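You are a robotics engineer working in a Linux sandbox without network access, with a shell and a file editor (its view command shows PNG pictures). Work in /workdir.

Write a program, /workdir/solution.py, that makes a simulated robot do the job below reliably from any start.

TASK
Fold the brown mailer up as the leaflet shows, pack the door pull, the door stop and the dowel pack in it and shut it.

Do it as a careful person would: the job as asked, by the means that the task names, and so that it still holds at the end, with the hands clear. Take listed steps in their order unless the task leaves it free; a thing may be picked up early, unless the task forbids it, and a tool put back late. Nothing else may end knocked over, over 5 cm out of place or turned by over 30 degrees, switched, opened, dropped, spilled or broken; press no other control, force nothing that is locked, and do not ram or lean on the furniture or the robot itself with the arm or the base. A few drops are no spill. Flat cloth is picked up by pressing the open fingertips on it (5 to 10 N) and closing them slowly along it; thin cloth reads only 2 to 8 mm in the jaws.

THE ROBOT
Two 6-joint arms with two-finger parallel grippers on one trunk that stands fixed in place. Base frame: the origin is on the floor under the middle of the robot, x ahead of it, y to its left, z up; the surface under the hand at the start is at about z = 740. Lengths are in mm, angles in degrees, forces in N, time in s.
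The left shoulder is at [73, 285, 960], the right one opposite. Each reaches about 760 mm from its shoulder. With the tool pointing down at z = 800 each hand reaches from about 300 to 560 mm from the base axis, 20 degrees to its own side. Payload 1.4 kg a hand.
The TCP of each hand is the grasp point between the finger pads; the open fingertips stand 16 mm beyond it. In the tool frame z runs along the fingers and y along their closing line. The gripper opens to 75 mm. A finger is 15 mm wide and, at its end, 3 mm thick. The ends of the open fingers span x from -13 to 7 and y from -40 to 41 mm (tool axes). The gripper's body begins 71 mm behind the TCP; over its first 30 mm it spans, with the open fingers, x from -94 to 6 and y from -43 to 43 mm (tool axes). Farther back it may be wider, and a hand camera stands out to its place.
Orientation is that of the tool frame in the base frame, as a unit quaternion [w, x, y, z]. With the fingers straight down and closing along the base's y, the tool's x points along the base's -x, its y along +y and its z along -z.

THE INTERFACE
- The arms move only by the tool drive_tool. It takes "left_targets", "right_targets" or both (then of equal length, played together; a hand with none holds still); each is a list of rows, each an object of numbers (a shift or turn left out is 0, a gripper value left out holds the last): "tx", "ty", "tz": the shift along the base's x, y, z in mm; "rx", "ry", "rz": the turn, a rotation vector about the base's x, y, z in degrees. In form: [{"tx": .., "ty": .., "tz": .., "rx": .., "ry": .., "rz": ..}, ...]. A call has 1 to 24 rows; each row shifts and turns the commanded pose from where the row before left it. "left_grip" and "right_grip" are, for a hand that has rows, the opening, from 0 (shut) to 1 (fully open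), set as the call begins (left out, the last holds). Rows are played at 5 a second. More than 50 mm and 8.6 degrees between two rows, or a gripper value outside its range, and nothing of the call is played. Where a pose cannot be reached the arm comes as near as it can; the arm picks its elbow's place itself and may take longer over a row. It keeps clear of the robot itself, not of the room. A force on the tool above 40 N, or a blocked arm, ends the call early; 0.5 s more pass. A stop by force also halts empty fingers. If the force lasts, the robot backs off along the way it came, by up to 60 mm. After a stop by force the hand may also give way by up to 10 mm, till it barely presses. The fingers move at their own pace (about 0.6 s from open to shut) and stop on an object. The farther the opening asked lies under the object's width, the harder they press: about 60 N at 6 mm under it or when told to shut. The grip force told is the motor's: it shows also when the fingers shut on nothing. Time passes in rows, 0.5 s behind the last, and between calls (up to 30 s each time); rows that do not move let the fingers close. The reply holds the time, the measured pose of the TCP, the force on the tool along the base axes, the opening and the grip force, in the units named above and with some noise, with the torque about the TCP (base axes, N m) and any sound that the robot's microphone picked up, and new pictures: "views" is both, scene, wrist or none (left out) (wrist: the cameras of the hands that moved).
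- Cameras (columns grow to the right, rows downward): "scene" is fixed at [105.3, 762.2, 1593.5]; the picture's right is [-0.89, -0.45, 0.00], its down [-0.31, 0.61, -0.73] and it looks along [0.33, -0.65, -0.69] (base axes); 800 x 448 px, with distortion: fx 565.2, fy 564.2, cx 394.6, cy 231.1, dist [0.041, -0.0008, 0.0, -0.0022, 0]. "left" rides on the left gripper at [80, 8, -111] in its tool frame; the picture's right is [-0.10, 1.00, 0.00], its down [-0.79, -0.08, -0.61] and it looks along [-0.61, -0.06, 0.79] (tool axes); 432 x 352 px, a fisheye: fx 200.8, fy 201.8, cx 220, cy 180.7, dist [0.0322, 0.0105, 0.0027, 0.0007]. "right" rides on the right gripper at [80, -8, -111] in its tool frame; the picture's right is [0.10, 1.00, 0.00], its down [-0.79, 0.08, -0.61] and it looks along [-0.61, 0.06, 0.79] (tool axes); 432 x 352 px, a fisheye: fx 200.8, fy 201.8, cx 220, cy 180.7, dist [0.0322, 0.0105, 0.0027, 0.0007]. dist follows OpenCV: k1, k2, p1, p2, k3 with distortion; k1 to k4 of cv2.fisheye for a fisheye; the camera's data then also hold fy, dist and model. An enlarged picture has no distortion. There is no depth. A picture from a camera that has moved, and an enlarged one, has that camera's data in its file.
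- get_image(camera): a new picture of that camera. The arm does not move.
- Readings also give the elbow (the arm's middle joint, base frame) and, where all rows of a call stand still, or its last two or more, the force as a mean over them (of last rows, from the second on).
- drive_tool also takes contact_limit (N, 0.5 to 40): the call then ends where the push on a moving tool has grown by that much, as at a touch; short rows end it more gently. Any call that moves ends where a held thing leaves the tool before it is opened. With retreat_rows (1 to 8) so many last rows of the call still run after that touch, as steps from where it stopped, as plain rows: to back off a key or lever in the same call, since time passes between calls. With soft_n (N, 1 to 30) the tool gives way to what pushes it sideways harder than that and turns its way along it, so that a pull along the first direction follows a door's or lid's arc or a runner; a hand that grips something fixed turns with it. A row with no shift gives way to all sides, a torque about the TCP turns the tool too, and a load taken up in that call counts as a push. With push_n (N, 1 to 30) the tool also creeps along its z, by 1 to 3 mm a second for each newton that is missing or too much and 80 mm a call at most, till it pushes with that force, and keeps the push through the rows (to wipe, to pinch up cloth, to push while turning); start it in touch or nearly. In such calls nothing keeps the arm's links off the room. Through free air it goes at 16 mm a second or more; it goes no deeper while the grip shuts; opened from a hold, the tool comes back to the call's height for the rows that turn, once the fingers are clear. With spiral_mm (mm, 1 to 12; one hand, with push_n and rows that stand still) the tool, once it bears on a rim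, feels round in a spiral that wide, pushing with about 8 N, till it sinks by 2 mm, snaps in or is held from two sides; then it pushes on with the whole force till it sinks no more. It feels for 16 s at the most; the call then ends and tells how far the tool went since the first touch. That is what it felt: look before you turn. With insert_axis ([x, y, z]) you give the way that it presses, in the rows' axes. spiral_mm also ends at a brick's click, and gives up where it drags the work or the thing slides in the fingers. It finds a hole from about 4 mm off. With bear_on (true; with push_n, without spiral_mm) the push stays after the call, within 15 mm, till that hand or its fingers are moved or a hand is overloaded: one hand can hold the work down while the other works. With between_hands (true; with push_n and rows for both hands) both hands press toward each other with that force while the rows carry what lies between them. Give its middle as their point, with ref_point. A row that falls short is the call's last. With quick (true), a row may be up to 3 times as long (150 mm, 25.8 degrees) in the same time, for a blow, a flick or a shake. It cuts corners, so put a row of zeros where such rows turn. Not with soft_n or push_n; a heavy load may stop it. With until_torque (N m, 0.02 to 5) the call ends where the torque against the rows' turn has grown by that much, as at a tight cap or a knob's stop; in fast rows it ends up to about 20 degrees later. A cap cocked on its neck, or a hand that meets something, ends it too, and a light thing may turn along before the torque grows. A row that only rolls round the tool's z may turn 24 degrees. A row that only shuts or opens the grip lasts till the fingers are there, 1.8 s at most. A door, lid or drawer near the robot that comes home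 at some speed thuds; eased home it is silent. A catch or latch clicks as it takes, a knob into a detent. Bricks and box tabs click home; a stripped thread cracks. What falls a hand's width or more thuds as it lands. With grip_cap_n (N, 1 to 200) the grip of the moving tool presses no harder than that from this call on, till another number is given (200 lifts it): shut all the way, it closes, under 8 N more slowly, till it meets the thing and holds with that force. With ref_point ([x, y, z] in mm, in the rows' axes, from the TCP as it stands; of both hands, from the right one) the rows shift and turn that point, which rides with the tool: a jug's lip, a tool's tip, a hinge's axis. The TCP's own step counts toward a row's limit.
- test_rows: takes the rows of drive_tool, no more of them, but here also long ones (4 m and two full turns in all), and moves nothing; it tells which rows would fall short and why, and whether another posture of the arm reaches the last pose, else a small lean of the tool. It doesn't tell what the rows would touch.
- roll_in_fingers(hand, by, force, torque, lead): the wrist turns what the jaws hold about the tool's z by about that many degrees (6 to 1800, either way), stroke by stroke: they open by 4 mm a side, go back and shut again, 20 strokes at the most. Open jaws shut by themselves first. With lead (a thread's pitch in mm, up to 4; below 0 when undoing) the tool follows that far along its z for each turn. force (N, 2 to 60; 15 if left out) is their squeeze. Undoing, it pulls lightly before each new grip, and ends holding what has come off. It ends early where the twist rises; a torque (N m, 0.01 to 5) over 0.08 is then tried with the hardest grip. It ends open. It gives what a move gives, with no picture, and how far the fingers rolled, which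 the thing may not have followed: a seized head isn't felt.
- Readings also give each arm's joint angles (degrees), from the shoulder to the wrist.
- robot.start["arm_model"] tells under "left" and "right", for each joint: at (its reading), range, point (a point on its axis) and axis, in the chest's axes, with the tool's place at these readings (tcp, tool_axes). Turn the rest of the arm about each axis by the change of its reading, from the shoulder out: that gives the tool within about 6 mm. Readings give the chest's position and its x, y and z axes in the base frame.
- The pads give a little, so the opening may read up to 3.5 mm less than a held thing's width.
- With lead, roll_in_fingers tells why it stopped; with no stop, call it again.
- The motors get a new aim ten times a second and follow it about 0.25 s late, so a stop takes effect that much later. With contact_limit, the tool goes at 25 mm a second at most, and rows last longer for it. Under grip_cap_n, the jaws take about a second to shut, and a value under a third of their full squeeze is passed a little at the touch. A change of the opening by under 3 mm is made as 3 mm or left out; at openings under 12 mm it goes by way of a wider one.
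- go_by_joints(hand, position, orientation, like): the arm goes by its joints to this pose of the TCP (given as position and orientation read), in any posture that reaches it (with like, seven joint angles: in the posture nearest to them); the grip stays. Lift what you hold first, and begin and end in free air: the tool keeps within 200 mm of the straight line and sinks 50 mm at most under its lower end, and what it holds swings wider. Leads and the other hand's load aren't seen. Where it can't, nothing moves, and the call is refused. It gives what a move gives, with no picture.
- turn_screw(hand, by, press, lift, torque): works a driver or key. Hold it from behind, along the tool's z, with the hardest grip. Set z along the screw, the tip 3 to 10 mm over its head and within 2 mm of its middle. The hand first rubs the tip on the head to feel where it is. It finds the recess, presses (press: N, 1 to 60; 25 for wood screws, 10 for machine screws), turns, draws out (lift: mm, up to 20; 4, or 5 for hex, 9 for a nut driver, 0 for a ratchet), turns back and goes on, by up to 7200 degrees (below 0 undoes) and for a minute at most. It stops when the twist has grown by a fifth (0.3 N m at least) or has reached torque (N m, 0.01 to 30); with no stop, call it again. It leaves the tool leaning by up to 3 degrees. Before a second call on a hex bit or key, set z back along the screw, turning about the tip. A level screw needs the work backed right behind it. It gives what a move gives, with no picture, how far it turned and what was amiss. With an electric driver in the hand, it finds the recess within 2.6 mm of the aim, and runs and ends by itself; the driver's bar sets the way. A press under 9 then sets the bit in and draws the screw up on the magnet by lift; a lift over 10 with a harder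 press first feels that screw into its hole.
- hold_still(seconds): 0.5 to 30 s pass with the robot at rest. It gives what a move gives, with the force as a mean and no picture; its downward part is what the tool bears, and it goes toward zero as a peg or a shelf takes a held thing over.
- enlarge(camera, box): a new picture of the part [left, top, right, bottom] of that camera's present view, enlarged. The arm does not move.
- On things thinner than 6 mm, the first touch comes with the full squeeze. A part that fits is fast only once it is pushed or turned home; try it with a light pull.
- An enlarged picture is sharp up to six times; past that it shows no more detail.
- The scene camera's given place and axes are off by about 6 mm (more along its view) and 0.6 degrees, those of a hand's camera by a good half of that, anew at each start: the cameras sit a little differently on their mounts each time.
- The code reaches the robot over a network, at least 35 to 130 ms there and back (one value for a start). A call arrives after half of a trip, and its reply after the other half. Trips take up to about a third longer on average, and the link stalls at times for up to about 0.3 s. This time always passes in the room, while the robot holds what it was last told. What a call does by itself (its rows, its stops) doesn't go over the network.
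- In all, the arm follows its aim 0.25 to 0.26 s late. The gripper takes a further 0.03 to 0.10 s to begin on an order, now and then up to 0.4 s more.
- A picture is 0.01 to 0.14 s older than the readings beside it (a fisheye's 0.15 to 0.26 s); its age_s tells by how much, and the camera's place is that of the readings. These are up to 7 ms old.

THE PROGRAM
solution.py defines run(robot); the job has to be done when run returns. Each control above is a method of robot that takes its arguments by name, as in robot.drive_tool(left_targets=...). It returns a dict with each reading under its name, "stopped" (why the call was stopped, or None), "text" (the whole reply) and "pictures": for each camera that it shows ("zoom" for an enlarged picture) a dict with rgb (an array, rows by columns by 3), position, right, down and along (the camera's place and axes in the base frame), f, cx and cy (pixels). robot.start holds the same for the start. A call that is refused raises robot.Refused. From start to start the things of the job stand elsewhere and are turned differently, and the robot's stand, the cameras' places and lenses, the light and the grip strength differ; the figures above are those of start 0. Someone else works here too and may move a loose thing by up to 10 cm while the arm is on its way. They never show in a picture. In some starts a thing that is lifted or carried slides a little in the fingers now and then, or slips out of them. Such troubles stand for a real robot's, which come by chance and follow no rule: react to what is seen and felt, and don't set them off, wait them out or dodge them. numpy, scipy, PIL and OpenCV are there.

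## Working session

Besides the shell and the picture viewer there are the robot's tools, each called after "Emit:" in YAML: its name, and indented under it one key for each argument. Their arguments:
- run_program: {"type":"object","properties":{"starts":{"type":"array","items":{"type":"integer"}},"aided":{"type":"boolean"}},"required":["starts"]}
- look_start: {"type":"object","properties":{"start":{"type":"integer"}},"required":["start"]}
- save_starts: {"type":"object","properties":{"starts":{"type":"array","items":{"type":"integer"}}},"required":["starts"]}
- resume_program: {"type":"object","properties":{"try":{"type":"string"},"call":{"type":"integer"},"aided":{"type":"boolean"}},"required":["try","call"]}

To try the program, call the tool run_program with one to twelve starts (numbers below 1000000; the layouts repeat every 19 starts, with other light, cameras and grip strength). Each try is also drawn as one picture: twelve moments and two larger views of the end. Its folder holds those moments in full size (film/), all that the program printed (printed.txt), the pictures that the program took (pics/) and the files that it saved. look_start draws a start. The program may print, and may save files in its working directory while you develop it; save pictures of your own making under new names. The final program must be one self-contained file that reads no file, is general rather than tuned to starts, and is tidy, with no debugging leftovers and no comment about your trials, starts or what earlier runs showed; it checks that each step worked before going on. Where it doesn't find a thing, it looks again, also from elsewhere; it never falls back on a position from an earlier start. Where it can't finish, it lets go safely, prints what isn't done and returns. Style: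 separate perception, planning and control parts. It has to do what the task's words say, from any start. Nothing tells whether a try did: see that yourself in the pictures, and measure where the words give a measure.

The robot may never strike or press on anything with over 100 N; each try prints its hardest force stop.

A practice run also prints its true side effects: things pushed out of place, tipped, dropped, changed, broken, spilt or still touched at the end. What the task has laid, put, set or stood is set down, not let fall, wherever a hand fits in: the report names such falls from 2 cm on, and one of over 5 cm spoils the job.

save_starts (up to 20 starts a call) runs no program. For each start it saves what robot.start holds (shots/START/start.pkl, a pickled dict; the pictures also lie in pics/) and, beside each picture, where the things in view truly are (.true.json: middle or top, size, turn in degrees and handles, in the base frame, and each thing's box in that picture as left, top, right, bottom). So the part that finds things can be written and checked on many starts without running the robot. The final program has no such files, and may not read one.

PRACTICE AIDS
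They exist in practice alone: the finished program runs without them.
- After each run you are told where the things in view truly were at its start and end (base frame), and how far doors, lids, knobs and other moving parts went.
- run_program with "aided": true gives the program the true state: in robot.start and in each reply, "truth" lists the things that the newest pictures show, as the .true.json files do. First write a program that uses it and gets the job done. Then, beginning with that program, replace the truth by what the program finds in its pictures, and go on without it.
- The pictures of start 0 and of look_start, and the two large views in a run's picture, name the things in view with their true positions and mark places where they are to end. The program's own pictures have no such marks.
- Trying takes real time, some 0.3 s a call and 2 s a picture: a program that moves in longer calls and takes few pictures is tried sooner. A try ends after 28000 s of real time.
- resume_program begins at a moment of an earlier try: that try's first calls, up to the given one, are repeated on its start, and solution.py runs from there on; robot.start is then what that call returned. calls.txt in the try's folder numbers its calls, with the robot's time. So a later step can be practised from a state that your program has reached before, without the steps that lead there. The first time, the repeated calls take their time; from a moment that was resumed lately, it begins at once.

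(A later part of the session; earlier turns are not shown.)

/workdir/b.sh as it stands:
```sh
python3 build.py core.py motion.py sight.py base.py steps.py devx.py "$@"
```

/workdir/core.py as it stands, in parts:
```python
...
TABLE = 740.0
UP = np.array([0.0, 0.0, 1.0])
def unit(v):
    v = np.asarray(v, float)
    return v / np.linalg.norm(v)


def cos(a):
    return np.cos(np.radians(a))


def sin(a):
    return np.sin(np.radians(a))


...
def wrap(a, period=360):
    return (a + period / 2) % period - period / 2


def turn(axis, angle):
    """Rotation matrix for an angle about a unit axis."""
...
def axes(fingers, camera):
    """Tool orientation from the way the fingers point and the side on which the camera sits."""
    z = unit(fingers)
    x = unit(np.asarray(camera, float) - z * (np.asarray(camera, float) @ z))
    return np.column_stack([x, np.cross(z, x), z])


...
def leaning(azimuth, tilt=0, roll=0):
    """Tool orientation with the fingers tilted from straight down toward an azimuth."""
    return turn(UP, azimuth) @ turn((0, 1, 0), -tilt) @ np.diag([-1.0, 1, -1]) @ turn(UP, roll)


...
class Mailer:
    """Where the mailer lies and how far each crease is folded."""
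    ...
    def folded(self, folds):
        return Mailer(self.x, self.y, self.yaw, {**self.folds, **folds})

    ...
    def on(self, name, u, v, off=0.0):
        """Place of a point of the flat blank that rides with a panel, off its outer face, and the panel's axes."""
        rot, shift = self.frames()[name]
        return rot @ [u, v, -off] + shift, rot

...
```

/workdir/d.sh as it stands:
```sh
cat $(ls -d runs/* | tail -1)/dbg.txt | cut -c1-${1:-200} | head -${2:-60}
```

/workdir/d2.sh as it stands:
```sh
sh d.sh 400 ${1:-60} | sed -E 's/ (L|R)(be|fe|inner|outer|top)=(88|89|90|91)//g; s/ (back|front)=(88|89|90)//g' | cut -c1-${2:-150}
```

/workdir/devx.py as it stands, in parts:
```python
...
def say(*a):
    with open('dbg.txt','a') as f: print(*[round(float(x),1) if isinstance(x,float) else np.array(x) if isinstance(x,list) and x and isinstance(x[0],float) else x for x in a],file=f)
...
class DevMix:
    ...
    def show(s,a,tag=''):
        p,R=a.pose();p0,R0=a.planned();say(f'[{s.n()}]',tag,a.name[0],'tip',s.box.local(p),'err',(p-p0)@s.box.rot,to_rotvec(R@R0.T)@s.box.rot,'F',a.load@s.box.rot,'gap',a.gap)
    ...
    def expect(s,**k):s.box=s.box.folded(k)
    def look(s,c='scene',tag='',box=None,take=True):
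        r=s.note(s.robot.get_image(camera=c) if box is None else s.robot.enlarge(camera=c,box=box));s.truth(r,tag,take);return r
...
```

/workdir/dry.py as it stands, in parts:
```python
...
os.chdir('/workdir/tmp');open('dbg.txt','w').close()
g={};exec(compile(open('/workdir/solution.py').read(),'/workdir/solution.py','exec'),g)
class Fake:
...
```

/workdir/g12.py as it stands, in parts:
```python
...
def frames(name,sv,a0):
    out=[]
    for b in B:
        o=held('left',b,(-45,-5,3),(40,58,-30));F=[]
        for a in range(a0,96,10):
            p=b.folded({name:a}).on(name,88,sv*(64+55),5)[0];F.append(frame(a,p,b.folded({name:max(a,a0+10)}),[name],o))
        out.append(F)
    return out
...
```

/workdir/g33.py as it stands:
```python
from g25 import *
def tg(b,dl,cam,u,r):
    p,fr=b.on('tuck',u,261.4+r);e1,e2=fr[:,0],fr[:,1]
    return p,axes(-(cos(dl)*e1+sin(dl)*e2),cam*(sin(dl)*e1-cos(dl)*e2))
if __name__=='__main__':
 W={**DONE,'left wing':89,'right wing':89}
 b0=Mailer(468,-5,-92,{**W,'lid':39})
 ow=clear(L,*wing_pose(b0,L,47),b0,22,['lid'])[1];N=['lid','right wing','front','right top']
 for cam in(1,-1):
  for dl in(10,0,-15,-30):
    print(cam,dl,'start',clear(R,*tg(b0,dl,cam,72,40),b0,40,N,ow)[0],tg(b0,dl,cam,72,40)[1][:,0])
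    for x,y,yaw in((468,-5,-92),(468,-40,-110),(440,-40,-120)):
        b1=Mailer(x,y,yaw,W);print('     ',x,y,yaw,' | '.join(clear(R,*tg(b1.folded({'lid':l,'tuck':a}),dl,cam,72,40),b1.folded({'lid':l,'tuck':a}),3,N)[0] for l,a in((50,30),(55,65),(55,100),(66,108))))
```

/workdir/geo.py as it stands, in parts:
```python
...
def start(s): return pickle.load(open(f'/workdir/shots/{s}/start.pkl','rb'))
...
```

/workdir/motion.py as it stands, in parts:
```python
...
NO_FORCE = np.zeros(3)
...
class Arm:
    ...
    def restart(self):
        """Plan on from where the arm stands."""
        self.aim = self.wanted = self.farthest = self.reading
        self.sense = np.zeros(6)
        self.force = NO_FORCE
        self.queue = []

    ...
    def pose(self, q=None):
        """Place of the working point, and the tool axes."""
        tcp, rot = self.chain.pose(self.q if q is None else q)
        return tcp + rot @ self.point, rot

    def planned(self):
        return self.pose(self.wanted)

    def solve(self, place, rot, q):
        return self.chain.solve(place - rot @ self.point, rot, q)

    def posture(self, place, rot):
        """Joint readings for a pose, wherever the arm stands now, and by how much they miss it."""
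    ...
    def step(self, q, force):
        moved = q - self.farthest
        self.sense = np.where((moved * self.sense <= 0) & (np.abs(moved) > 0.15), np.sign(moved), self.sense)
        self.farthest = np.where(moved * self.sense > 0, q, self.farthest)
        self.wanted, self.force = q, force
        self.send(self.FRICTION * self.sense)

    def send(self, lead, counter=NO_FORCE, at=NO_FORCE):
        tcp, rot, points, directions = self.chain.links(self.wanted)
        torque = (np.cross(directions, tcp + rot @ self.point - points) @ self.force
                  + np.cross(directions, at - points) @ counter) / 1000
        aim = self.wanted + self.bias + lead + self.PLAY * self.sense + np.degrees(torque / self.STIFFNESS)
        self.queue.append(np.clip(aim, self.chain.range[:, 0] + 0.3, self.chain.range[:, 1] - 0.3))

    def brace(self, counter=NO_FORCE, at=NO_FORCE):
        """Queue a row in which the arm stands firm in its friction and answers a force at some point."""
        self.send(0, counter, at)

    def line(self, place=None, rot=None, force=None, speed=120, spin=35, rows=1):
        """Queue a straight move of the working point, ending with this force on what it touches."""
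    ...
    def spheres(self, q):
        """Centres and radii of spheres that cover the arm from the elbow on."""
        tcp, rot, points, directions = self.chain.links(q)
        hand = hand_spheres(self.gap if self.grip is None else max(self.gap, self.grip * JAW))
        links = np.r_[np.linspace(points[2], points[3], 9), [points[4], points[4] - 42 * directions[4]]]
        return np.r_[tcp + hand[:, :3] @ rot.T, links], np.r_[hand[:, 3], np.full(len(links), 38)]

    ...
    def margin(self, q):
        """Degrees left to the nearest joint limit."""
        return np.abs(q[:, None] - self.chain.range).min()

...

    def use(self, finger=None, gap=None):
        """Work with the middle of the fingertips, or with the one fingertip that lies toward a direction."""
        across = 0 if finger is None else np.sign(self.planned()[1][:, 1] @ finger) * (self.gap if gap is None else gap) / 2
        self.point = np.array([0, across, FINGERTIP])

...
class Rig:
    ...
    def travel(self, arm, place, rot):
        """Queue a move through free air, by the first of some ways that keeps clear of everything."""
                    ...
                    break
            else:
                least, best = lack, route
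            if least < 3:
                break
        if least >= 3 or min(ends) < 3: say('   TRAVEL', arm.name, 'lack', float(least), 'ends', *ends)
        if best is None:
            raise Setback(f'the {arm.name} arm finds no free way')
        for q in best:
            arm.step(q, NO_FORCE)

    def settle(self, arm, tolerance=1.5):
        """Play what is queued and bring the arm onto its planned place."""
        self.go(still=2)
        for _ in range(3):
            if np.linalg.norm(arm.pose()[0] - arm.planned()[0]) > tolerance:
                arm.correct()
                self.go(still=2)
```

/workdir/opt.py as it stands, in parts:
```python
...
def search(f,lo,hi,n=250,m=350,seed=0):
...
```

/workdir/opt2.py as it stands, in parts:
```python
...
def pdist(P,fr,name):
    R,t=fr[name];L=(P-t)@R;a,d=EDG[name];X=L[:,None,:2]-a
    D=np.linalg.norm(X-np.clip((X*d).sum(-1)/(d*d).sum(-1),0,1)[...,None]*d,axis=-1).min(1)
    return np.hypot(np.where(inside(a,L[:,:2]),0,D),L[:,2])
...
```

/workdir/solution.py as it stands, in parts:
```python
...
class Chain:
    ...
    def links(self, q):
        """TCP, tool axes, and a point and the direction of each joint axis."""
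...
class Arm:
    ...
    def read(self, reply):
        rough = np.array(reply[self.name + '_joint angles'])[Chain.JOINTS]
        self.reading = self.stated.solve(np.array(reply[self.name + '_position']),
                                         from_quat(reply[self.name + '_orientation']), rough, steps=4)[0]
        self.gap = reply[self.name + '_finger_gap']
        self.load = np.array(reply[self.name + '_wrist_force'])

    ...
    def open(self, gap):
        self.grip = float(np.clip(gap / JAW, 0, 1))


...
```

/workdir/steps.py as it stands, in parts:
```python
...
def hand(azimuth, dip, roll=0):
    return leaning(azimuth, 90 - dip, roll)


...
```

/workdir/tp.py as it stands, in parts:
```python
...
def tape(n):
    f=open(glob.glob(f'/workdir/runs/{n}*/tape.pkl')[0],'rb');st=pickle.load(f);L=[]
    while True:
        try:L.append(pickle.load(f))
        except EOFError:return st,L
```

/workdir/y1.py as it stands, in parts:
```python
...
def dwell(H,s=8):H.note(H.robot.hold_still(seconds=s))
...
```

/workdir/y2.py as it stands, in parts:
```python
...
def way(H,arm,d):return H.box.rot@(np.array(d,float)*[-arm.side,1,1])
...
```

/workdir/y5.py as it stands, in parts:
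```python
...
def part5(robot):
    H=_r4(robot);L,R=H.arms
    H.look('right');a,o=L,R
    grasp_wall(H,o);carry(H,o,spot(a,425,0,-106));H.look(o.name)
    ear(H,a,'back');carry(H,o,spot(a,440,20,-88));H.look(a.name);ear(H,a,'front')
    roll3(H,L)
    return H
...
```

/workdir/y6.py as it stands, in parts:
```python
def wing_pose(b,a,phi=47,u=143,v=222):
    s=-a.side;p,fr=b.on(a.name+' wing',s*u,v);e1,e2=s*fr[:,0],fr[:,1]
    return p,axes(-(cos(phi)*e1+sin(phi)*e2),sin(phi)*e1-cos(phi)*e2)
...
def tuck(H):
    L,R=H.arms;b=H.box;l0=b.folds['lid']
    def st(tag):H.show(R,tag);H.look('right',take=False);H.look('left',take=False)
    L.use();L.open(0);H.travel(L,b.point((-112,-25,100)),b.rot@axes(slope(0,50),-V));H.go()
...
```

```bash
cd /workdir && cat > g40.py <<'E'
from g33 import *
import sys
W={**DONE,'left wing':89,'right wing':89}
def ev(a,p,r,gap,o=None,b=None,names=(),beyond=0):
    a.gap=gap;q,e=a.posture(p,r);P,s=a.spheres(q);sh=(np.hypot(np.maximum(P[:,0]-162,0),np.maximum(P[:,2]-852,0))-s).min()
    m=min(margin(a,q)-e/2,sh-10,(P[:,2]-s).min()-TABLE-3)
    if o is not None:m=min(m,((np.linalg.norm(P[:,None]-o[0],axis=-1)-o[1]).min(1)-s).min()-28)
    if names:
        F=b.frames();k=np.linalg.norm(P-p,axis=1)>beyond
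        m=min(m,min((pdist(P[k],F,n)-s[k]-1.5).min() for n in names)+5)
    return m,(P,s),q
def sg(b,dl,r,depth=12):
    p,fr=b.on('tuck',-93+depth,261.4+r);e1,e2=-fr[:,0],fr[:,1]
    return p,axes(-(cos(dl)*e1+sin(dl)*e2),e2)
def f(X,v=False):
    x,y,yaw,dr,ur,dl,l1,az,dip,roll,uf=X;b0=Mailer(x,y,yaw,{**W,'lid':l1});S=[];Q=[]
    def add(t):S.append(t[0]);Q.append(t[2]);return t[1]
    p,r=tg(b0,dr,1,ur,46);o=add(ev(R,p,r,20));add(ev(R,p-28*r[:,2],r,20))
    p,r=sg(b0,dl,32);ol=add(ev(L,p,r,30,o));add(ev(L,p-35*r[:,2],r,30,o))
    rot=b0.rot@hand(az,dip,roll)
    for l,a in((l1,0),(55,55),(57,110),(68,110)):
        b=b0.folded({'lid':l,'tuck':a});p,r=sg(b,dl,32);ol=add(ev(L,p,r,3))
        add(ev(R,b.on('lid',uf,137+50,2)[0],rot,0,ol,b,['lid','tuck'],40))
    add(ev(L,p-30*r[:,2],r,10))
    if v:print(np.round(X).astype(int).tolist(),np.round(S));print(np.array(Q)[[0,2,4,6,8,10,11]]) if v>1 else 0
    return min(S)+.05*np.mean(S)
if __name__=='__main__':
    for i,(s,X) in enumerate(search(f,[420,-120,-80,60,10,-25,72,30,50,-90,-30],[600,160,0,100,65,5,84,170,90,90,40],120,420,int(sys.argv[1]))):f(X,2 if i==0 else 1)
E
(time python3 g40.py 0) > tmp/a.txt 2>&1 & python3 g40.py 1; wait; cat tmp/a.txt
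```

```text
[595, -120, -72, 61, 49, -14, 78, 70, 77, 87, 18] [11.  9. 10.  8. 10. 16. 24.  8. 32.  8.  9. 14. 16.]
[[ -0.2  39.8 144.1 -77.3  43.2 -95.9]
 [ 22.2  74.6  84.7 -75.9  27.3 108.5]
 [ 22.2  74.6  84.7 -75.9  27.3 108.5]
 [ 20.8  60.2  86.9 -47.3  26.5  62.6]
 [ 23.9  49.1  97.2 -35.8  40.6  -1.5]
 [ 25.7  49.9 102.3 -42.7  44.9 -11. ]
 [ 13.7  72.2  21.1  74.4  93.3 102.2]]
[520, 92, -71, 72, 58, -9, 81, 128, 63, -64, 9] [-0. -4. -4. -4. -4. 29.  5. 13. 14. 14. -4. 22.  1.]
[449, 105, -70, 82, 53, -9, 78, 147, 50, 60, 3] [ 9.  2. -5. -5. -5. 25.  2. 18. 11. 19. -4. 24.  1.]
[600, -105, -72, 65, 10, -13, 77, 109, 58, -52, 32] [10.  6.  8.  6.  8. 29. 24. 10. 30. 12.  7. 23. 13.]
[[ 12.1  37.6 145.9 -78.3  59.  -91.8]
 [ 20.5  73.9  86.  -77.   26.5 110.3]
 [ 20.5  73.9  86.  -77.   26.5 110.3]
 [ 19.2  59.9  88.  -48.3  25.6  62.7]
 [ 22.   49.1  98.1 -37.1  38.9  -1.5]
 [ 23.7  49.9 103.2 -44.1  43.  -11.1]
 [ 17.4  52.   64.3  33.   79.7 -69. ]]
[600, -120, -68, 93, 39, -13, 75, 105, 70, -40, 4] [12.  5.  6.  5.  6. 10. 30.  7. 30.  7.  7.  9. 13.]
[600, -52, -78, 100, 50, -12, 81, 76, 61, -10, 18] [ 8.  5. 10.  4. 10. 10. 11.  6. 24.  6.  5.  8. 11.]

real	1m4.108s
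user	1m3.502s
sys	0m0.064s
```

```bash
cd /workdir && cat > g41.py <<'E'
from g40 import *
def sg(b,dl,r,cam,depth=12):
    p,fr=b.on('tuck',-93+depth,261.4+r);e1,e2=-fr[:,0],fr[:,1]
    return p,axes(-(cos(dl)*e1+sin(dl)*e2),cam*e2)
def path(x,y,yaw,dl,cam,start):
    b0=Mailer(x,y,yaw,W);q=None;M=[];Q=[]
    for l,a in((68,110),(57,110),(55,85),(58,60),start)[::1]+(((start[0],start[1]/2),) if 0 else ()):
        b=b0.folded({'lid':l,'tuck':a});p,r=sg(b,dl,34,cam);L.gap=3
        q,e=L.posture(p,r) if q is None else L.solve(p,r,q)
        P,s=L.spheres(q);sh=(np.hypot(np.maximum(P[:,0]-162,0),np.maximum(P[:,2]-852,0))-s).min()
        M.append(min(margin(L,q)-e/2,sh-10,(P[:,2]-s).min()-TABLE-3));Q.append(q)
        if M[-1]<-5:break
    return min(M),Q
for cam in(1,-1):
  for start in((85,0),(70,45)):
    out=[]
    for x in(400,480,560):
      for y in(-120,0,120):
        best=max((round(path(x,y,yaw,dl,cam,start)[0]),yaw,dl) for yaw in range(-120,130,15) for dl in((-15,-30) if cam>0 else(-20,-35)))
        out.append(f'{x},{y}:{best}')
    print(cam,start,' '.join(out),flush=True)
E
time python3 g41.py
```

```text
1 (85, 0) 400,-120:(-4, -90, -15) 400,0:(-5, -45, -30) 400,120:(-6, -75, -15) 480,-120:(2, 0, -30) 480,0:(6, 30, -15) 480,120:(-4, 45, -15) 560,-120:(12, 0, -30) 560,0:(10, 30, -15) 560,120:(8, 45, -15)
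1 (70, 45) 400,-120:(21, -75, -30) 400,0:(9, -75, -30) 400,120:(9, -75, -15) 480,-120:(33, -60, -30) 480,0:(25, 15, -30) 480,120:(19, 30, -30) 560,-120:(38, 0, -30) 560,0:(31, 15, -30) 560,120:(26, 30, -30)
-1 (85, 0) 400,-120:(-8, 15, -35) 400,0:(-7, 15, -35) 400,120:(0, -75, -20) 480,-120:(-7, -120, -35) 480,0:(13, 30, -35) 480,120:(5, 45, -20) 560,-120:(-5, -90, -35) 560,0:(-1, 15, -35) 560,120:(15, 45, -35)
-1 (70, 45) 400,-120:(2, -105, -20) 400,0:(10, -90, -20) 400,120:(16, 45, -35) 480,-120:(-3, 0, -35) 480,0:(20, 30, -35) 480,120:(24, 30, -35) 560,-120:(-5, -90, -35) 560,0:(-1, 15, -35) 560,120:(17, 45, -35)
real	0m25.645s
user	0m25.688s
sys	0m0.054s
```

```bash
cd /workdir && sed -i 's/sg(b0,dl,32)/sg(b0,dl,38)/; s/sg(b,dl,32)/sg(b,dl,38)/; s/(68,110)):/(66,110)):/; s/\[420,-120,-80,60,10,-25,72,30,50,-90,-30\],\[600,160,0,100,65,5,84,170,90,90,40\]/[500,-260,-95,45,20,-25,74,30,50,-90,-30],[590,-80,-50,100,65,0,85,130,90,90,40]/' g40.py && (python3 g40.py 0) > tmp/a.txt 2>&1 & python3 /workdir/g40.py 1 >/dev/null 2>&1 ; wait; cat /workdir/tmp/a.txt; cd /workdir; cat geo.py | head -40
```

```text
[582, -187, -69, 60, 21, -15, 77, 101, 57, -11, 35] [12.  9. 10. 10. 10. 13. 35. 16. 29. 17. 10. 25. 17.]
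[[ -10.4   35.6  145.6  -67.2   30.6 -104.1]
 [  31.1   75.5   81.3  -72.5   37.8  107.9]
 [  31.1   75.5   81.3  -72.5   37.8  107.9]
 [  29.5   61.9   84.1  -48.1   36.6   65.2]
 [  32.9   52.1   92.5  -36.3   51.5    2.8]
 [  34.6   52.9   95.9  -41.    55.4   -5.2]
 [   7.2   48.    69.3   32.    77.   -32.3]]
[589, -146, -74, 47, 43, -15, 79, 73, 67, 11, 39] [15. 10. 10.  9. 10. 34. 24. 12. 29. 18. 10. 29. 18.]
[533, -194, -69, 58, 35, -19, 82, 113, 60, 7, 39] [ 3.  3. 10.  5. 10. 32. 34. 20. 41. 21. 22. 28. 32.]
import numpy as np, cv2, pickle, json
from scipy.spatial.transform import Rotation as Rot
def project(p,P):
    P=np.asarray(P,float)
    d=P-np.asarray(p['position'])
    x=d@np.asarray(p['right']);y=d@np.asarray(p['down']);z=d@np.asarray(p['along'])
    fy=p.get('fy',p['f'])
    if p.get('model')=='fisheye':
        r=np.hypot(x,y)+1e-9;th=np.arctan2(r,z);k=p['dist'];t2=th*th
        td=th*(1+t2*(k[0]+t2*(k[1]+t2*(k[2]+t2*k[3]))))
        u=p['cx']+p['f']*td*x/r;v=p['cy']+fy*td*y/r
        ok=th<1.4
    else:
        ok=z>1;z=np.maximum(z,1);a=x/z;b=y/z
        if p.get('model')=='radial':
            k1,k2,p1,p2,k3=p['dist'];r2=a*a+b*b;g=1+r2*(k1+r2*(k2+r2*k3));ok&=r2<1.5
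            a,b=a*g+2*p1*a*b+p2*(r2+2*a*a),b*g+p1*(r2+2*b*b)+2*p2*a*b
        u=p['cx']+p['f']*a;v=p['cy']+fy*b
    return np.stack([u,v],-1),ok
def topview(p,z=740,x0=50,x1=1050,y0=-800,y1=800,res=2.0):
    xs=np.arange(x1,x0,-res);ys=np.arange(y1,y0,-res)
    X,Y=np.meshgrid(xs,ys,indexing='ij')
    uv,ok=project(p,np.stack([X,Y,np.full_like(X,z)],-1))
    uv[~ok]=-10
    return cv2.remap(p['rgb'],uv[...,0].astype('f4'),uv[...,1].astype('f4'),cv2.INTER_LINEAR)
def start(s): return pickle.load(open(f'/workdir/shots/{s}/start.pkl','rb'))
def truth(s):
    T={}
    for c in ['scene','left','right']:
        for t in json.load(open(f'/workdir/shots/{s}/pics/000_{c}.true.json'))['things']: T[t['name']]=t
    return T
def loadpic(png):
    p=json.load(open(png[:-4]+'.json'));p['rgb']=cv2.imread(png)[...,::-1].copy();return p
```

```bash
cd /workdir && cat > lag.py <<'E'
"replay a run's own solution on its tape and log aims against readings"
import sys,os,pickle,glob,re,numpy as np
def replay(run):
    d=glob.glob(f'/workdir/runs/{run}*')[0];from tp import tape
    n=len(tape(run)[1]);src=re.sub(r'RESUME=.*',f'RESUME={(os.path.basename(d),n)}',open(d+'/solution.py').read());os.chdir('/workdir/tmp')
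    g={};exec(src,g);LOG=[];old=g['Rig'].go
    def go(s,still=0,**k):
        act={a:(len(a.queue),a.queue[-1]-(a.queue[-2] if len(a.queue)>1 else a.aim)) for a in s.arms if a.queue};m=max([v[0] for v in act.values()]+[0])
        r=old(s,still,**k)
        for a,(c,last) in act.items():LOG.append(dict(n=s.n(),arm=a.side,aim=a.aim,wanted=a.wanted,sense=a.sense.copy(),q=a.reading,F=np.linalg.norm(a.force),still=still+m-c,last=last,gap=a.gap,links=a.chain.links(a.reading)))
        return r
    g['Rig'].go=go
    class Fake:
        class Refused(Exception):pass
        start=None
        def __getattr__(s,n):raise SystemExit
    try:g['run'](Fake())
    except BaseException as e:pass
    return LOG
if __name__=='__main__':
    sys.path.insert(0,'/workdir');np.set_printoptions(precision=2,suppress=True,linewidth=200)
    LOG=replay('080');pickle.dump(LOG,open('/workdir/tmp/lag.pkl','wb'))
    K=[l for l in LOG if l['F']<.1 and l['still']>=1]
    print(len(LOG),len(K))
    for side in(1,-1):
      S=[l for l in K if l['arm']==side]
      for j in range(6):
        A=[];b=[]
        for l in S:
            tcp,rot,P,D=l['links'];com=tcp+rot@[-30,0,-125];g=np.cross(D[j],com-P[j])[2]/100
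            A.append([1,l['sense'][j],g,abs(g)*l['sense'][j],l['last'][j]]);b.append(l['aim'][j]-l['q'][j])
        A,b=np.array(A),np.array(b);x=np.linalg.lstsq(A,b,rcond=None)[0];x0=np.linalg.lstsq(A[:,:2],b,rcond=None)[0]
        print(side,j+1,x,'rms',round(np.std(A@x-b),2),'simple',x0,round(np.std(A[:,:2]@x0-b),2),'g',A[:,2].min().round(1),A[:,2].max().round(1))
E
python3 lag.py
```

```text
181 72
1 1 [-0.   0.4 -5.5 -5.5  0.1] rms 0.09 simple [0.  0.3] 0.11 g -0.0 -0.0
1 2 [-1.3 -1.  -0.3  0.6  0. ] rms 0.25 simple [-0.3  1.2] 0.39 g -4.6 -2.1
1 3 [ 0.1 -0.2  0.2  0.4  0.2] rms 0.37 simple [-0.3  0.9] 0.47 g -3.0 -1.4
1 4 [ 0.1  0.6 -0.7  0.8  0. ] rms 0.34 simple [0.3 0.8] 0.37 g -1.1 0.2
1 5 [-0.1  0.7  0.6  0.2  0.1] rms 0.24 simple [-0.1  0.9] 0.26 g -0.4 0.3
1 6 [ 0.2  0.5  1.  -0.1  0. ] rms 0.27 simple [0.2 0.5] 0.28 g -0.1 0.1
-1 1 [-0.   0.4  4.6 -7.3  0. ] rms 0.11 simple [-0.1  0.4] 0.14 g -0.0 0.0
-1 2 [ 0.4  0.4  0.2  0.3 -0.1] rms 0.32 simple [-0.2  1.1] 0.39 g -4.7 -2.3
-1 3 [-0.2  0.2 -0.   0.2  0.1] rms 0.31 simple [-0.2  0.9] 0.34 g -2.9 -1.3
-1 4 [-0.   0.6 -0.1  0.5  0. ] rms 0.59 simple [0.  0.8] 0.63 g -1.0 0.3
-1 5 [-0.1  0.7  0.2  0.   0.1] rms 0.28 simple [-0.1  0.8] 0.3 g -0.4 0.2
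-1 6 [0.  0.4 0.7 0.4 0.1] rms 0.17 simple [0.  0.6] 0.24 g -0.1 0.1
```

```bash
cd /workdir && python3 - <<'E'
import pickle,numpy as np
np.set_printoptions(precision=1,suppress=True,linewidth=200)
LOG=pickle.load(open('tmp/lag.pkl','rb'))
for l in LOG:
    if l['n']>267 and l['arm']==-1:
        tcp,rot,P,D=l['links'];com=tcp+rot@[-30,0,-125];g=np.cross(D,com-P)[:,2]/100
        print(l['n'],l['still'],'q',l['q'].round(),'aim-q',l['aim']-l['q'],'s',l['sense'].astype(int),'g',g[1:5],'last',l['last'][1:4])
E
```

```text
271 0 q [  1.  36.  67.  74.  48. -89.] aim-q [ 0.1  0.7 -0.7 -0.3 -1.1 -0.4] s [ 1  1 -1 -1 -1 -1] g [-4.1 -2.6 -0.1 -0.2] last [ 0.1 -0.1 -0. ]
272 1 q [  6.  36.  76.  60.  48. -82.] aim-q [ 0.2  0.8  0.7 -0.5  0.8  0.8] s [ 1  1  1 -1  1  1] g [-4.2 -2.6 -0.1 -0.2] last [ 0.3  1.5 -2.6]
275 2 q [ 34.  15. 109.  22. 118.  30.] aim-q [ 0.4  0.9 -1.7  1.5  0.8  1.1] s [ 1  1 -1  1  1  1] g [-3.6 -2.9 -0.5  0.1] last [ 2.3 -3.4  4.1]
277 2 q [ 50.  30. 151. -76. 147.  14.] aim-q [ 0.4 -0.1  0.8  1.   0.2 -0.4] s [ 1  1  1 -1  1 -1] g [-2.7 -1.4 -0.9  0.1] last [  7.    1.7 -14.5]
279 3 q [ 45.  42. 123. -66. 130.   3.] aim-q [-0.4  0.8 -0.5  1.4 -1.7 -0.3] s [-1  1 -1  1 -1 -1] g [-3.9 -2.2 -1.   0. ] last [ 1.2 -2.5  1.1]
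283 0 q [ 37.  19. 134. -43. 120.   8.] aim-q [-0.5 -1.8  1.   3.4 -1.5  0.8] s [-1 -1  1  1 -1  1] g [-3.4 -2.6 -1.   0.1] last [-3.4  0.1  5.5]
286 1 q [ 48.  43.  58.  51. 115. -57.] aim-q [-0.3  1.   0.8 -0.8 -0.6 -0.4] s [-1  1  1 -1 -1 -1] g [-4.7 -2.9 -0.4  0.2] last [ 1.2 -0.  -1.4]
293 1 q [ 57.  54. 111. -77. 144. -96.] aim-q [ 0.   0.4 -0.7 -3.7  0.4 -1.4] s [ 1  1 -1 -1  1 -1] g [-4.2 -2.  -0.9 -0. ] last [  8.   -3.4 -17.9]
```

```bash
cd /workdir && cat > g42.py <<'E'
from g40 import *
def f2(X,v=False):
    az,dip,roll=X;b0=Mailer(582,-180,-70,W);S=[];rot=b0.rot@hand(az,dip,roll)
    for l,a in((79,0),(52,50),(53,110),(66,110)):
        b=b0.folded({'lid':l,'tuck':a});p,r=sg(b,-15,38);ol=ev(L,p,r,3)[1]
        S.append(ev(R,b.on('lid',-15,137+45,2)[0],rot,0,ol,b,['lid','tuck'],40)[0])
    if v:print(np.round(X),np.round(S))
    return min(S)+.05*np.mean(S)+.1*dip
for s,X in search(f2,[60,45,-90],[170,85,90],40,90):f2(X,1)
for xy in((520,-40,-85),(520,-80,-85),(500,-60,-85),(530,-100,-82)):
  b=Mailer(*xy,{**W,'lid':39});ml,ow,_=ev(L,*wing_pose(b,L,47),22);p,r=wing_pose(b,R,47)
  print(xy,round(ml),round(ev(R,p-27*r[:,2],r,22)[0]),[(dr,u,round(ev(R,*tg(b,dr,1,u,46),34,ow)[0]),round(ev(R,*tg(b.folded({'lid':68}),dr,1,u,46),3)[0])) for dr,u in((50,50),(60,45),(70,45))])
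E
python3 g42.py
```

```text
[110.  67.  10.] [35. 23. 24. 31.]
[101.  67.  14.] [36. 23. 23. 32.]
[116.  66.   9.] [33. 22. 23. 29.]
(520, -40, -85) 19 7 [(50, 50, 41, 0), (60, 45, 44, 2), (70, 45, 35, 5)]
(520, -80, -85) 19 4 [(50, 50, 35, -5), (60, 45, 40, -5), (70, 45, 35, -2)]
(500, -60, -85) 19 1 [(50, 50, 37, -10), (60, 45, 39, -9), (70, 45, 35, -3)]
(530, -100, -82) 19 4 [(50, 50, 28, 0), (60, 45, 33, -3), (70, 45, 35, -3)]
```

```bash
cd /workdir && cat > z1.py <<'E'
def between(a,b,f):
    return Mailer(a.x+f*(b.x-a.x),a.y+f*(b.y-a.y),a.yaw+f*wrap(b.yaw-a.yaw),{n:a.folds.get(n,0)+f*(v-a.folds.get(n,0)) for n,v in b.folds.items()})
def tuck_grip(b,dl=62,u=42,r=46):
    p,fr=b.on('tuck',u,261.4+r);e1,e2=fr[:,0],fr[:,1]
    return p,axes(-(cos(dl)*e1+sin(dl)*e2),sin(dl)*e1-cos(dl)*e2)
def side_grip(b,dl=-15,r=38,depth=12):
    p,fr=b.on('tuck',-93+depth,261.4+r);e1,e2=-fr[:,0],fr[:,1]
    return p,axes(-(cos(dl)*e1+sin(dl)*e2),e2)
def wings(H):
    L,R=H.arms
    def st(tag):
        for a in H.arms:H.show(a,tag)
        H.look('right',take=False)
    for a in H.arms:
        p,r=wing_pose(H.box,a);a.use();a.open(32);H.travel(a,p-55*r[:,2],r);H.go()
    for a in H.arms:a.line(*wing_pose(H.box,a),speed=60)
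    H.go(still=1)
    for a in H.arms:a.open(0)
    H.go(still=5,grip_cap_n=20)
    for part in([(w,0) for w in np.linspace(0,96,17)[1:]],[(96,l) for l in np.linspace(0,39,11)[1:]]):
        for w,l in part:
            H.box=H.box.folded({'left wing':w,'right wing':w,'lid':l})
            for a in H.arms:a.line(*wing_pose(H.box,a),speed=200,spin=45)
        H.go(still=2)
    b=H.box;goal=Mailer(522,15,-86,{**b.folds,'left wing':90,'right wing':90,'lid':40})
    for f in np.linspace(0,1,11)[1:]:
        H.box=between(b,goal,f)
        for a in H.arms:a.line(*wing_pose(H.box,a),rows=1)
    H.go(still=3);st('peak')
    def leave(a):
        a.open(22);H.go(still=3);p,r=a.planned();a.line(p-27*r[:,2]+5*UP,speed=80);a.line(p-30*r[:,2]+30*UP+way(H,a,(70,0,0)),turn(H.box.rot@U,-12)@r,speed=80);H.go()
    L.brace();leave(R);H.look('right');b=H.box
    R.open(34);p,r=tuck_grip(b);H.travel(R,p-45*r[:,2],r);R.line(p,speed=60);H.go(still=1);H.show(R,'at tuck')
    R.open(0);H.go(still=5,grip_cap_n=20);H.show(R,'gripped');leave(L);H.look('left',take=False)
    for goal,n in((b.folded({'lid':62,'tuck':0}),8),(Mailer(582,-180,-70,{**b.folds,'lid':79,'tuck':0}),20)):
        b=H.box
        for f in (1-cos(np.linspace(0,180,n+1)[1:]))/2:H.box=between(b,goal,f);R.line(*tuck_grip(H.box))
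        H.go(still=3);H.show(R,'carried');H.look('right',take=False)
def tuck(H):
    L,R=H.arms;b=H.box
    def st(tag):H.show(L,tag);H.show(R,tag);H.look('left',take=False);H.look('right',take=False)
    p,r=side_grip(b);L.open(30);H.travel(L,p-45*r[:,2],r);H.settle(L);H.look('left',take=False);L.line(p,speed=50);H.go(still=2);H.show(L,'at side')
    L.open(0);H.go(still=5,grip_cap_n=40);H.show(L,'gripped')
    R.open(22);H.go(still=3);p,r=R.planned();R.line(p-32*r[:,2]);R.line(p-36*r[:,2]+70*UP,turn(b.rot@U,-20)@r);H.go();H.look('left',take=False)
    def finger(b,F):
        p,fr=b.on('lid',-15,137+45,2);return p,b.rot@hand(108,67,10),F*fr[:,2]
    p,r,_=finger(b,0);R.open(0);H.travel(R,p+40*UP,r);R.line(p+8*UP,speed=60);R.line(p,speed=20);R.line(force=finger(b,5)[2],rows=3);H.go(still=1);st('held')
    K=np.array([(79,0,0),(58,30,1.5),(52,75,2.5),(53,116,3),(66,114,3)],float)
    for k0,k1 in zip(K,K[1:]):
        for f in np.linspace(0,1,9)[1:]:
            l,a,F=k0+f*(k1-k0);c=b.folded({'lid':l,'tuck':a});p,r,n=finger(c,6);R.line(p,r,n);L.line(*side_grip(c),-F*unit(n),spin=60)
        H.go(still=3);st(k1[:2])
    c=b.folded({'lid':66,'tuck':102});L.line(*side_grip(c),rows=3);H.go(still=1)
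    L.open(12);H.go(still=3);st('open');p,r=L.planned();L.line(p-40*r[:,2],force=NO_FORCE,speed=60);H.go(still=2);st('away')
    R.line(force=NO_FORCE,rows=2);R.line(R.planned()[0]+60*UP);H.go(still=2);H.expect(lid=66,tuck=100);H.look('left');H.look('scene')
def shut(H):
    L,R=H.arms;b=H.box;l0=b.folds['lid'];rot=b.rot@hand(108,67,10)
    on=lambda l,off:(b.folded({'lid':l}).on('lid',0,137+100,off)[0],rot)
    H.travel(R,*on(l0,30));R.line(*on(l0,3),speed=60)
    for l in np.linspace(l0,91,6)[1:]:R.line(*on(l,1.5),force=-3*UP,speed=40)
    H.go(still=2);H.show(R);H.look('left',take=False)
    R.line(force=-9*UP,rows=3);H.go(still=2);H.show(R);H.look('left',take=False)
    R.line(force=NO_FORCE,rows=3);R.line(*on(90,70),speed=60);H.go(still=3);H.look('left',take=False);dwell(H,10);H.look('left');H.look('scene')
def run(robot):
    H=part5(robot);H.look('right');wings(H);tuck(H);shut(H)
E
sh b.sh y1.py y2.py y3.py y4.py y5.py y6.py z1.py 071_start13:267 && python3 dry.py
```

```text
   IK miss right 6.4 [ 477.9 -279.9  901.9] [ -14.4   11.5  140.9  -20.7   33.5 -118. ]
   IK miss right 12.3 [ 477.1 -280.9  925.5] [ -12.6    4.9  134.2   -1.7   37.9 -118. ]
   IK miss right 4.0 [ 600.2 -157.4  895.1] [ 13.5  69.3  12.   76.6  81.  -17.1]
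```

```bash
cd /workdir && sed -i 's/R.line(p-32\*r\[:,2\]);R.line(p-36\*r\[:,2\]+70\*UP,turn(b.rot@U,-20)@r);H.go()/R.line(p-36*r[:,2]);H.go()/; s/hand(108,67,10)/hand(104,62,10)/g; s/H.travel(R,p+40\*UP,r);R.line(p+8\*UP,speed=60)/H.travel(R,p-40*r[:,2],r);R.line(p+8*UP,speed=60)/; s/R.line(R.planned()\[0\]+60\*UP);H.go(still=2);H.expect(lid=66/p,r=R.planned();R.line(p-60*r[:,2]);H.go(still=2);H.expect(lid=66/' z1.py && sh b.sh y1.py y2.py y3.py y4.py y5.py y6.py z1.py 071_start13:267 && python3 dry.py
```

```text
(no output)
```

Emit:
resume_program:
  try: "071_start13"
  call: 267
  aided: true

```text
start 13: the program ran to its end; ended at 737 s after 66 calls; force stops 0; side effects: none; picture: runs/081_start13/film.png
truly, at the start (base frame, mm): brown mailer middle [391.0, -43.0, 741.0], turned -131.0 degrees; door pull middle [493.0, 400.0, 748.0], turned -93.0 degrees; brown mailer inside top [394.0, -46.0, 743.0], turned -131.0 degrees; door stop middle [296.0, -409.0, 748.0], turned -58.0 degrees; dowel pack middle [652.0, -384.0, 748.0], turned -60.0 degrees; brown mailer front wall middle [315.0, 23.0, 741.0], turned to 0.0 degrees (shut 90.0, open 0.0); brown mailer right front ear middle [228.0, -78.0, 741.0], turned to -0.0 degrees (shut 90.0, open 0.0); brown mailer right wall top middle [268.0, -182.0, 741.0], turned to 0.0 degrees (shut 90.0, open 0.0); brown mailer right outer wall middle [295.0, -152.0, 741.0], turned to 0.0 degrees (shut 90.0, open 0.0); brown mailer right inner wall middle [242.0, -211.0, 741.0], turned to 0.0 degrees (shut 90.0, open 0.0); brown mailer left front ear middle [405.0, 123.0, 741.0], turned to -0.0 degrees (shut 90.0, open 0.0); brown mailer right back ear middle [377.0, -209.0, 741.0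], turned to 0.0 degrees (shut 90.0, open 0.0); brown mailer left outer wall middle [486.0, 66.0, 741.0], turned to 0.0 degrees (shut 90.0, open 0.0); brown mailer back wall middle [466.0, -109.0, 741.0], turned to -0.0 degrees (shut 90.0, open 0.0); brown mailer right lid wing middle [458.0, -268.0, 741.0], turned to 0.0 degrees (shut 90.0, open 0.0); brown mailer left wall top middle [513.0, 96.0, 741.0], turned to 0.0 degrees (shut 90.0, open 0.0)
truly, at the end (base frame, mm): brown mailer middle [578.0, -167.0, 741.0], turned -80.0 degrees; door pull middle [493.0, 400.0, 748.0], turned -93.0 degrees; door stop middle [296.0, -409.0, 748.0], turned -58.0 degrees; dowel pack middle [652.0, -384.0, 748.0], turned -60.0 degrees; brown mailer tuck flap middle [494.0, -182.0, 848.0], turned to 39.0 degrees (shut 90.0, open 0.0); brown mailer left lid wing middle [556.0, -72.0, 811.0], turned to 88.8 degrees (shut 90.0, open 0.0); brown mailer left wall top middle [560.0, -64.0, 815.0], turned to 90.3 degrees (shut 90.0, open 0.0); brown mailer lid middle [583.0, -167.0, 837.0], turned to 68.3 degrees (shut 90.0, open 0.0); brown mailer left outer wall middle [559.0, -61.0, 778.0], turned to 89.6 degrees (shut 90.0, open 0.0); brown mailer front wall middle [516.0, -179.0, 778.0], turned to 91.0 degrees (shut 90.0, open 0.0); brown mailer right lid wing middle [590.0, -264.0, 811.0], turned to 88.8 degrees (shut 90.0, open 0.0); brown mailer right outer wall middle [597.0, -274.0, 778.0], turned to 89.6 degrees (shut 90.0, open 0.0)
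truly, parts that move: brown mailer front wall turns from 90 (shut) to 0 (open) degrees: 0 at the start, 0 to 91.1 on the way, 91 at the end; brown mailer right front ear turns from 90 (shut) to 0 (open) degrees: -0 at the start, -0 to 89.6 on the way, 89.6 at the end; brown mailer right wall top turns from 90 (shut) to 0 (open) degrees: 0 at the start, 0 to 90.7 on the way, 90.6 at the end; brown mailer right outer wall turns from 90 (shut) to 0 (open) degrees: 0 at the start, 0 to 89.6 on the way, 89.6 at the end; brown mailer right inner wall turns from 90 (shut) to 0 (open) degrees: 0 at the start, 0 to 88.8 on the way, 88.8 at the end; brown mailer left front ear turns from 90 (shut) to 0 (open) degrees: -0 at the start, -0 to 89.6 on the way, 89.6 at the end; brown mailer right back ear turns from 90 (shut) to 0 (open) degrees: 0 at the start, 0 to 0 on the way, 0 at the end; brown mailer left outer wall turns from 90 (shut) to 0 (open) degrees: 0 at the start, 0 to 89.7 on the way, 89.6 at the end
```

```bash
cd /workdir && sh d2.sh 70 150
```

```text
--- live after call 267
[267]  TRUTH 439 -24 z741 yaw -93.5 tilt 0
[268]  TRUTH 439 -24 z741 yaw -93.5 tilt 0
[276] peak l tip [-99.6 -23.5 109.7] err [-2.5  1.  -1.5] [0.1 0.4 0.6] F [-1.1 -0.4  2.2] gap 2.4
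[276] peak r tip [ 96.7 -21.  115. ] err [-0.4  3.5  3.8] [ 1.   0.6 -0.5] F [ 2.5 -1.9  2.9] gap 2.4
[277]  TRUTH 529 16 z744 yaw -84.5 tilt 2 back=91 Lwing=88 lid=38 Rwing=92
[280]  TRUTH 528 15 z744 yaw -84.5 tilt 2 Lwing=88 lid=38 Rwing=88
[282] at tuck r tip [ 42.6 -38.9 204.4] err [ 0.6 -1.8 -6.5] [-0.9 -0.6  0.1] F [ 1.1 -2.4 -1.3] gap 34.4
[283] gripped r tip [ 40.6 -38.3 206.6] err [-1.4 -1.1 -4.3] [-0.7 -0.5 -0.1] F [ 2.6 -2.7  0.6] gap 2.5
[286]  TRUTH 521 17 z742 yaw -84.5 tilt 0 Lwing=87 lid=33 Rwing=87 tuck=2
[287] carried r tip [ 39.3 -81.4 161.2] err [-2.7  3.2  4.9] [ 1.3 -0.1  0.3] F [ 1.  -0.5  3.3] gap 2.4
[288]  TRUTH 524 20 z741 yaw -83.5 tilt 0 Lwing=89 lid=56 Rwing=89 tuck=5
[289] carried r tip [ 37.6 -98.7 118.5] err [-4.4  3.3  9.4] [ 2.5 -1.2  1.5] F [-2.5 -0.2  3.1] gap 2.5
[290]  TRUTH 587 -173 z745 yaw -68.5 tilt 4 back=91 Lwing=89 lid=72 Rwing=89 tuck=4
[293]  TRUTH 586 -173 z745 yaw -67.5 tilt 3 Lwing=89 lid=72 Rwing=89 tuck=4
[294] at side l tip [-82.2 -91.2 112.1] err [-1.2  2.9  4.7] [ 0.8 -0.9  0.2] F [-3.9 -2.3  3. ] gap 30.4
[295] gripped l tip [-79.  -92.3 111.4] err [2.  1.8 3.9] [ 0.8 -0.9  0.4] F [-2.5 -2.5  2.9] gap 2.2
[298]  TRUTH 586 -179 z744 yaw -68.5 tilt 2 Lwing=89 lid=75 Rwing=89 tuck=1
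[300] held l tip [-78.  -92.2 108. ] err [3.  2.  0.5] [ 0.5 -0.3  0.5] F [-2.7 -1.7  1.3] gap 2.2
[300] held r tip [-17.4  18.1  86.5] err [-2.4 -3.1  0.9] [-0.7 -0.3  0. ] F [1.1 0.8 7.8] gap 0.0
[301]  TRUTH 584 -180 z741 yaw -68.5 tilt 0 back=91 Lwing=89 lid=77 Rwing=89 tuck=1
[302]  TRUTH 584 -180 z741 yaw -68.5 tilt 0 back=91 Lwing=89 lid=77 Rwing=89 tuck=1
[303] [58. 30.] l tip [-83.  -86.7 121.1] err [ -2.   -8.9 -22.4] [-3.2  2.8 -1.2] F [-0.6 -2.  -4.2] gap 2.3
[303] [58. 30.] r tip [-18.5  18.7  93.7] err [-3.5 -9.4 -6.7] [-2.6  0.1 -0. ] F [-0.3 -2.6  4.8] gap 0.0
[304]  TRUTH 581 -175 z745 yaw -70.5 tilt 2 back=91 Lwing=89 lid=72 Rwing=89 tuck=10
[305]  TRUTH 581 -175 z745 yaw -70.5 tilt 2 back=91 Lwing=89 lid=72 Rwing=89 tuck=10
[306] [52. 75.] l tip [-87.  -74.  107.8] err [ -6.  -11.1 -22. ] [-4.3  2.8 -1.3] F [ 2.   0.3 -4.4] gap 2.3
[306] [52. 75.] r tip [-18.7  20.2  98.1] err [ -3.7 -10.8  -6.1] [-2.8  0.1  0. ] F [-0.7 -2.5  4.3] gap 0.0
[307]  TRUTH 581 -173 z746 yaw -71.5 tilt 2 back=91 Lwing=89 lid=69 Rwing=89 tuck=51
[308]  TRUTH 581 -173 z746 yaw -71.5 tilt 2 back=91 Lwing=89 lid=69 Rwing=89 tuck=52
[309] [ 53. 116.] l tip [-88.8 -54.5  85.9] err [ -7.8 -13.3 -27.5] [-5.8  3.4 -0.4] F [ 3.1  2.1 -6.2] gap 2.4
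[309] [ 53. 116.] r tip [-17.9  19.6  98.9] err [ -2.9 -10.9  -4.7] [-2.7 -0.2 -0.3] F [0.4 4.8 5.6] gap 0.0
[310]  TRUTH 585 -173 z748 yaw -73.5 tilt 3 back=91 front=91 Lwing=89 lid=72 Rwing=89 tuck=86
[311]  TRUTH 585 -173 z748 yaw -73.5 tilt 3 back=91 front=91 Lwing=89 lid=72 Rwing=89 tuck=86
[312] [ 66. 114.] l tip [-88.9 -59.9  76.7] err [ -7.9 -11.3 -11.8] [-7.3  1.7 -1.1] F [-2.4  0.9  0.6] gap 2.6
[312] [ 66. 114.] r tip [-18.6  11.2 103.3] err [ -3.6 -13.7   8.1] [-2.8 -0.5 -0.4] F [ 1.1  1.3 10.7] gap 0.0
[313]  TRUTH 591 -176 z754 yaw -75.5 tilt 11 back=91 front=91 Lwing=89 lid=72 Rwing=89 tuck=87
[314]  TRUTH 591 -176 z754 yaw -75.5 tilt 11 back=91 front=91 Lwing=89 lid=72 Rwing=89 tuck=87
[316] open l tip [-83.3 -57.5  86.2] err [-2.3 -1.  -3.2] [-1.7  0.3 -0.3] F [-3.6 -3.6  0.6] gap 12.4
[316] open r tip [-18.6  11.8  96.3] err [ -3.6 -13.    1.2] [-2.5 -0.4 -0.5] F [-0.6  0.7  3.9] gap 0.0
[317]  TRUTH 586 -181 z741 yaw -74.5 tilt 0 back=91 front=91 Lwing=89 lid=70 Rwing=89 tuck=77
[318]  TRUTH 586 -181 z741 yaw -74.5 tilt 0 back=91 front=91 Lwing=89 lid=70 Rwing=89 tuck=76
[319] away l tip [-122.4  -53.4   92.9] err [-2.7  0.8 -6.6] [-0.3  0.2  0. ] F [ 1.4  1.7 -1.5] gap 11.8
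[319] away r tip [-23.1   8.6  94.1] err [ -8.1 -16.2  -1. ] [-3.2  0.4 -0.2] F [-1.1  1.   2.6] gap 0.0
[320]  TRUTH 576 -170 z741 yaw -80.5 tilt 0 back=91 front=91 Lwing=89 lid=71 Rwing=89 tuck=50
[321]  TRUTH 576 -170 z741 yaw -80.5 tilt 0 back=91 front=91 Lwing=89 lid=71 Rwing=89 tuck=50
[323]  TRUTH 577 -170 z741 yaw -80.5 tilt 0 back=91 front=91 Lwing=89 lid=60 Rwing=89 tuck=50
[324]  TRUTH 577 -170 z741 yaw -80.5 tilt 0 front=91 Lwing=89 lid=60 Rwing=89 tuck=50
[325]  r tip [ -1.2 -36.4  78.6] err [-1.2  0.9  6.1] [ 0.4 -0.3 -0.2] F [ 1.3 -1.  10. ] gap 0.0
[326]  TRUTH 577 -170 z741 yaw -80.5 tilt 0 front=91 Lwing=89 lid=87 tuck=43
[327]  r tip [ -0.8 -37.7  76.7] err [-0.8 -0.4  4.2] [ 0.2 -0.3 -0.1] F [ 0.4 -1.3 16. ] gap 0.0
[328]  TRUTH 577 -170 z741 yaw -80.5 tilt 0 front=91 Lwing=89 lid=87 tuck=38
[330]  TRUTH 576 -170 z741 yaw -80.5 tilt 0 front=91 Lwing=89 lid=68 Rwing=89 tuck=39
[332]  TRUTH 576 -170 z741 yaw -80.5 tilt 0 front=91 Lwing=89 lid=68 Rwing=89 tuck=39
[333]  TRUTH 576 -170 z741 yaw -80.5 tilt 0 front=91 Lwing=89 lid=68 Rwing=89 tuck=39
```

```bash
cd /workdir && python3 - <<'E'
import re
s=open('motion.py').read()
s=s.replace("""        self.sense = np.zeros(6)
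        self.force = NO_FORCE
""","""        self.sense, self.trim = np.zeros(6), np.zeros(6)
        self.force = NO_FORCE
""")
s=s.replace("aim = self.wanted + self.bias + lead","aim = self.wanted + self.bias + self.trim + lead")
s=s.replace("""    def use(self, finger""","""    def stiffen(self):
        \"\"\"Lean against whatever load has pushed the arm off its plan.\"\"\"
        self.trim = np.clip(self.trim + 0.8 * (self.wanted - self.q), -9, 9)

    def relax(self, rows=3):
        \"\"\"Queue rows in which the arm stops pressing and leaning.\"\"\"
        force, trim = self.force, self.trim
        for f in np.linspace(1, 0, rows + 1)[1:]:
            self.trim = f * trim
            self.step(self.wanted, f * force)

    def use(self, finger""")
s=s.replace("""        for q in best:
            arm.step(q, NO_FORCE)""","""        arm.trim = np.zeros(6)
        for q in best:
            arm.step(q, NO_FORCE)""")
open('motion.py','w').write(s)
s=open('z1.py').read()
s=s.replace("""    p,r=side_grip(b);L.open(30);H.travel(L,p-45*r[:,2],r);H.settle(L);H.look('left',take=False)""","""    (p0,r0),(p1,r1)=R.planned(),R.pose();p,r=side_grip(b);p=p1+r1@r0.T@(p-p0);L.open(30);H.travel(L,p-45*r[:,2],r);H.settle(L)""")
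a=s.index("    p,r,_=finger(b,0)");b=s.index("    R.line(force=NO_FORCE,rows=2);p,r=R.planned()")
s=s[:a]+"""    L.line(*side_grip(b),rows=2);p,r,_=finger(b,0);R.open(0);H.travel(R,p-40*r[:,2],r);R.line(p+8*UP,speed=60);R.line(p,speed=20);R.line(force=finger(b,3)[2],rows=3);H.go(still=1);st('held')
    K=np.array([(79,0,0,3),(62,22,2.5,3),(54,50,3,3.5),(52,82,3.5,4),(53,112,4,4.5),(53,112,4,4.5),(66,112,2.5,4.5)],float)
    for k0,k1 in zip(K,K[1:]):
        for f in np.linspace(0,1,10)[1:]:
            l,a,F,N=k0+f*(k1-k0);c=b.folded({'lid':l,'tuck':a});p,r,n=finger(c,N);R.line(p,r,n);L.line(*side_grip(c),-F*unit(n),spin=60)
            if round(f*9)%3==0:H.go(still=1);L.stiffen()
            if round(f*9)==3 and not(k1-k0).any():break
        H.show(L,k1[:2]);H.show(R);say('   trim',L.trim);H.look('right',take=False)
    c=b.folded({'lid':65,'tuck':101});L.line(*side_grip(c),rows=3);L.relax();R.line(force=finger(c,2)[2],rows=5);H.go(still=2);st('eased')
    L.open(12);H.go(still=3);p,r=L.planned();L.line(p-40*r[:,2],force=NO_FORCE,speed=60);H.go(still=2);st('away')
"""+s[b:]
s=s.replace("H.show(R,tag);H.look('left',take=False);H.look('right',take=False)","H.show(R,tag);H.look('right',take=False)")
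open('z1.py','w').write(s)
E
sh b.sh y1.py y2.py y3.py y4.py y5.py y6.py z1.py 071_start13:267 && python3 dry.py; python3 pv.py 081 3 1 293 304 310 305 311 333
```

```text
(no output)
```

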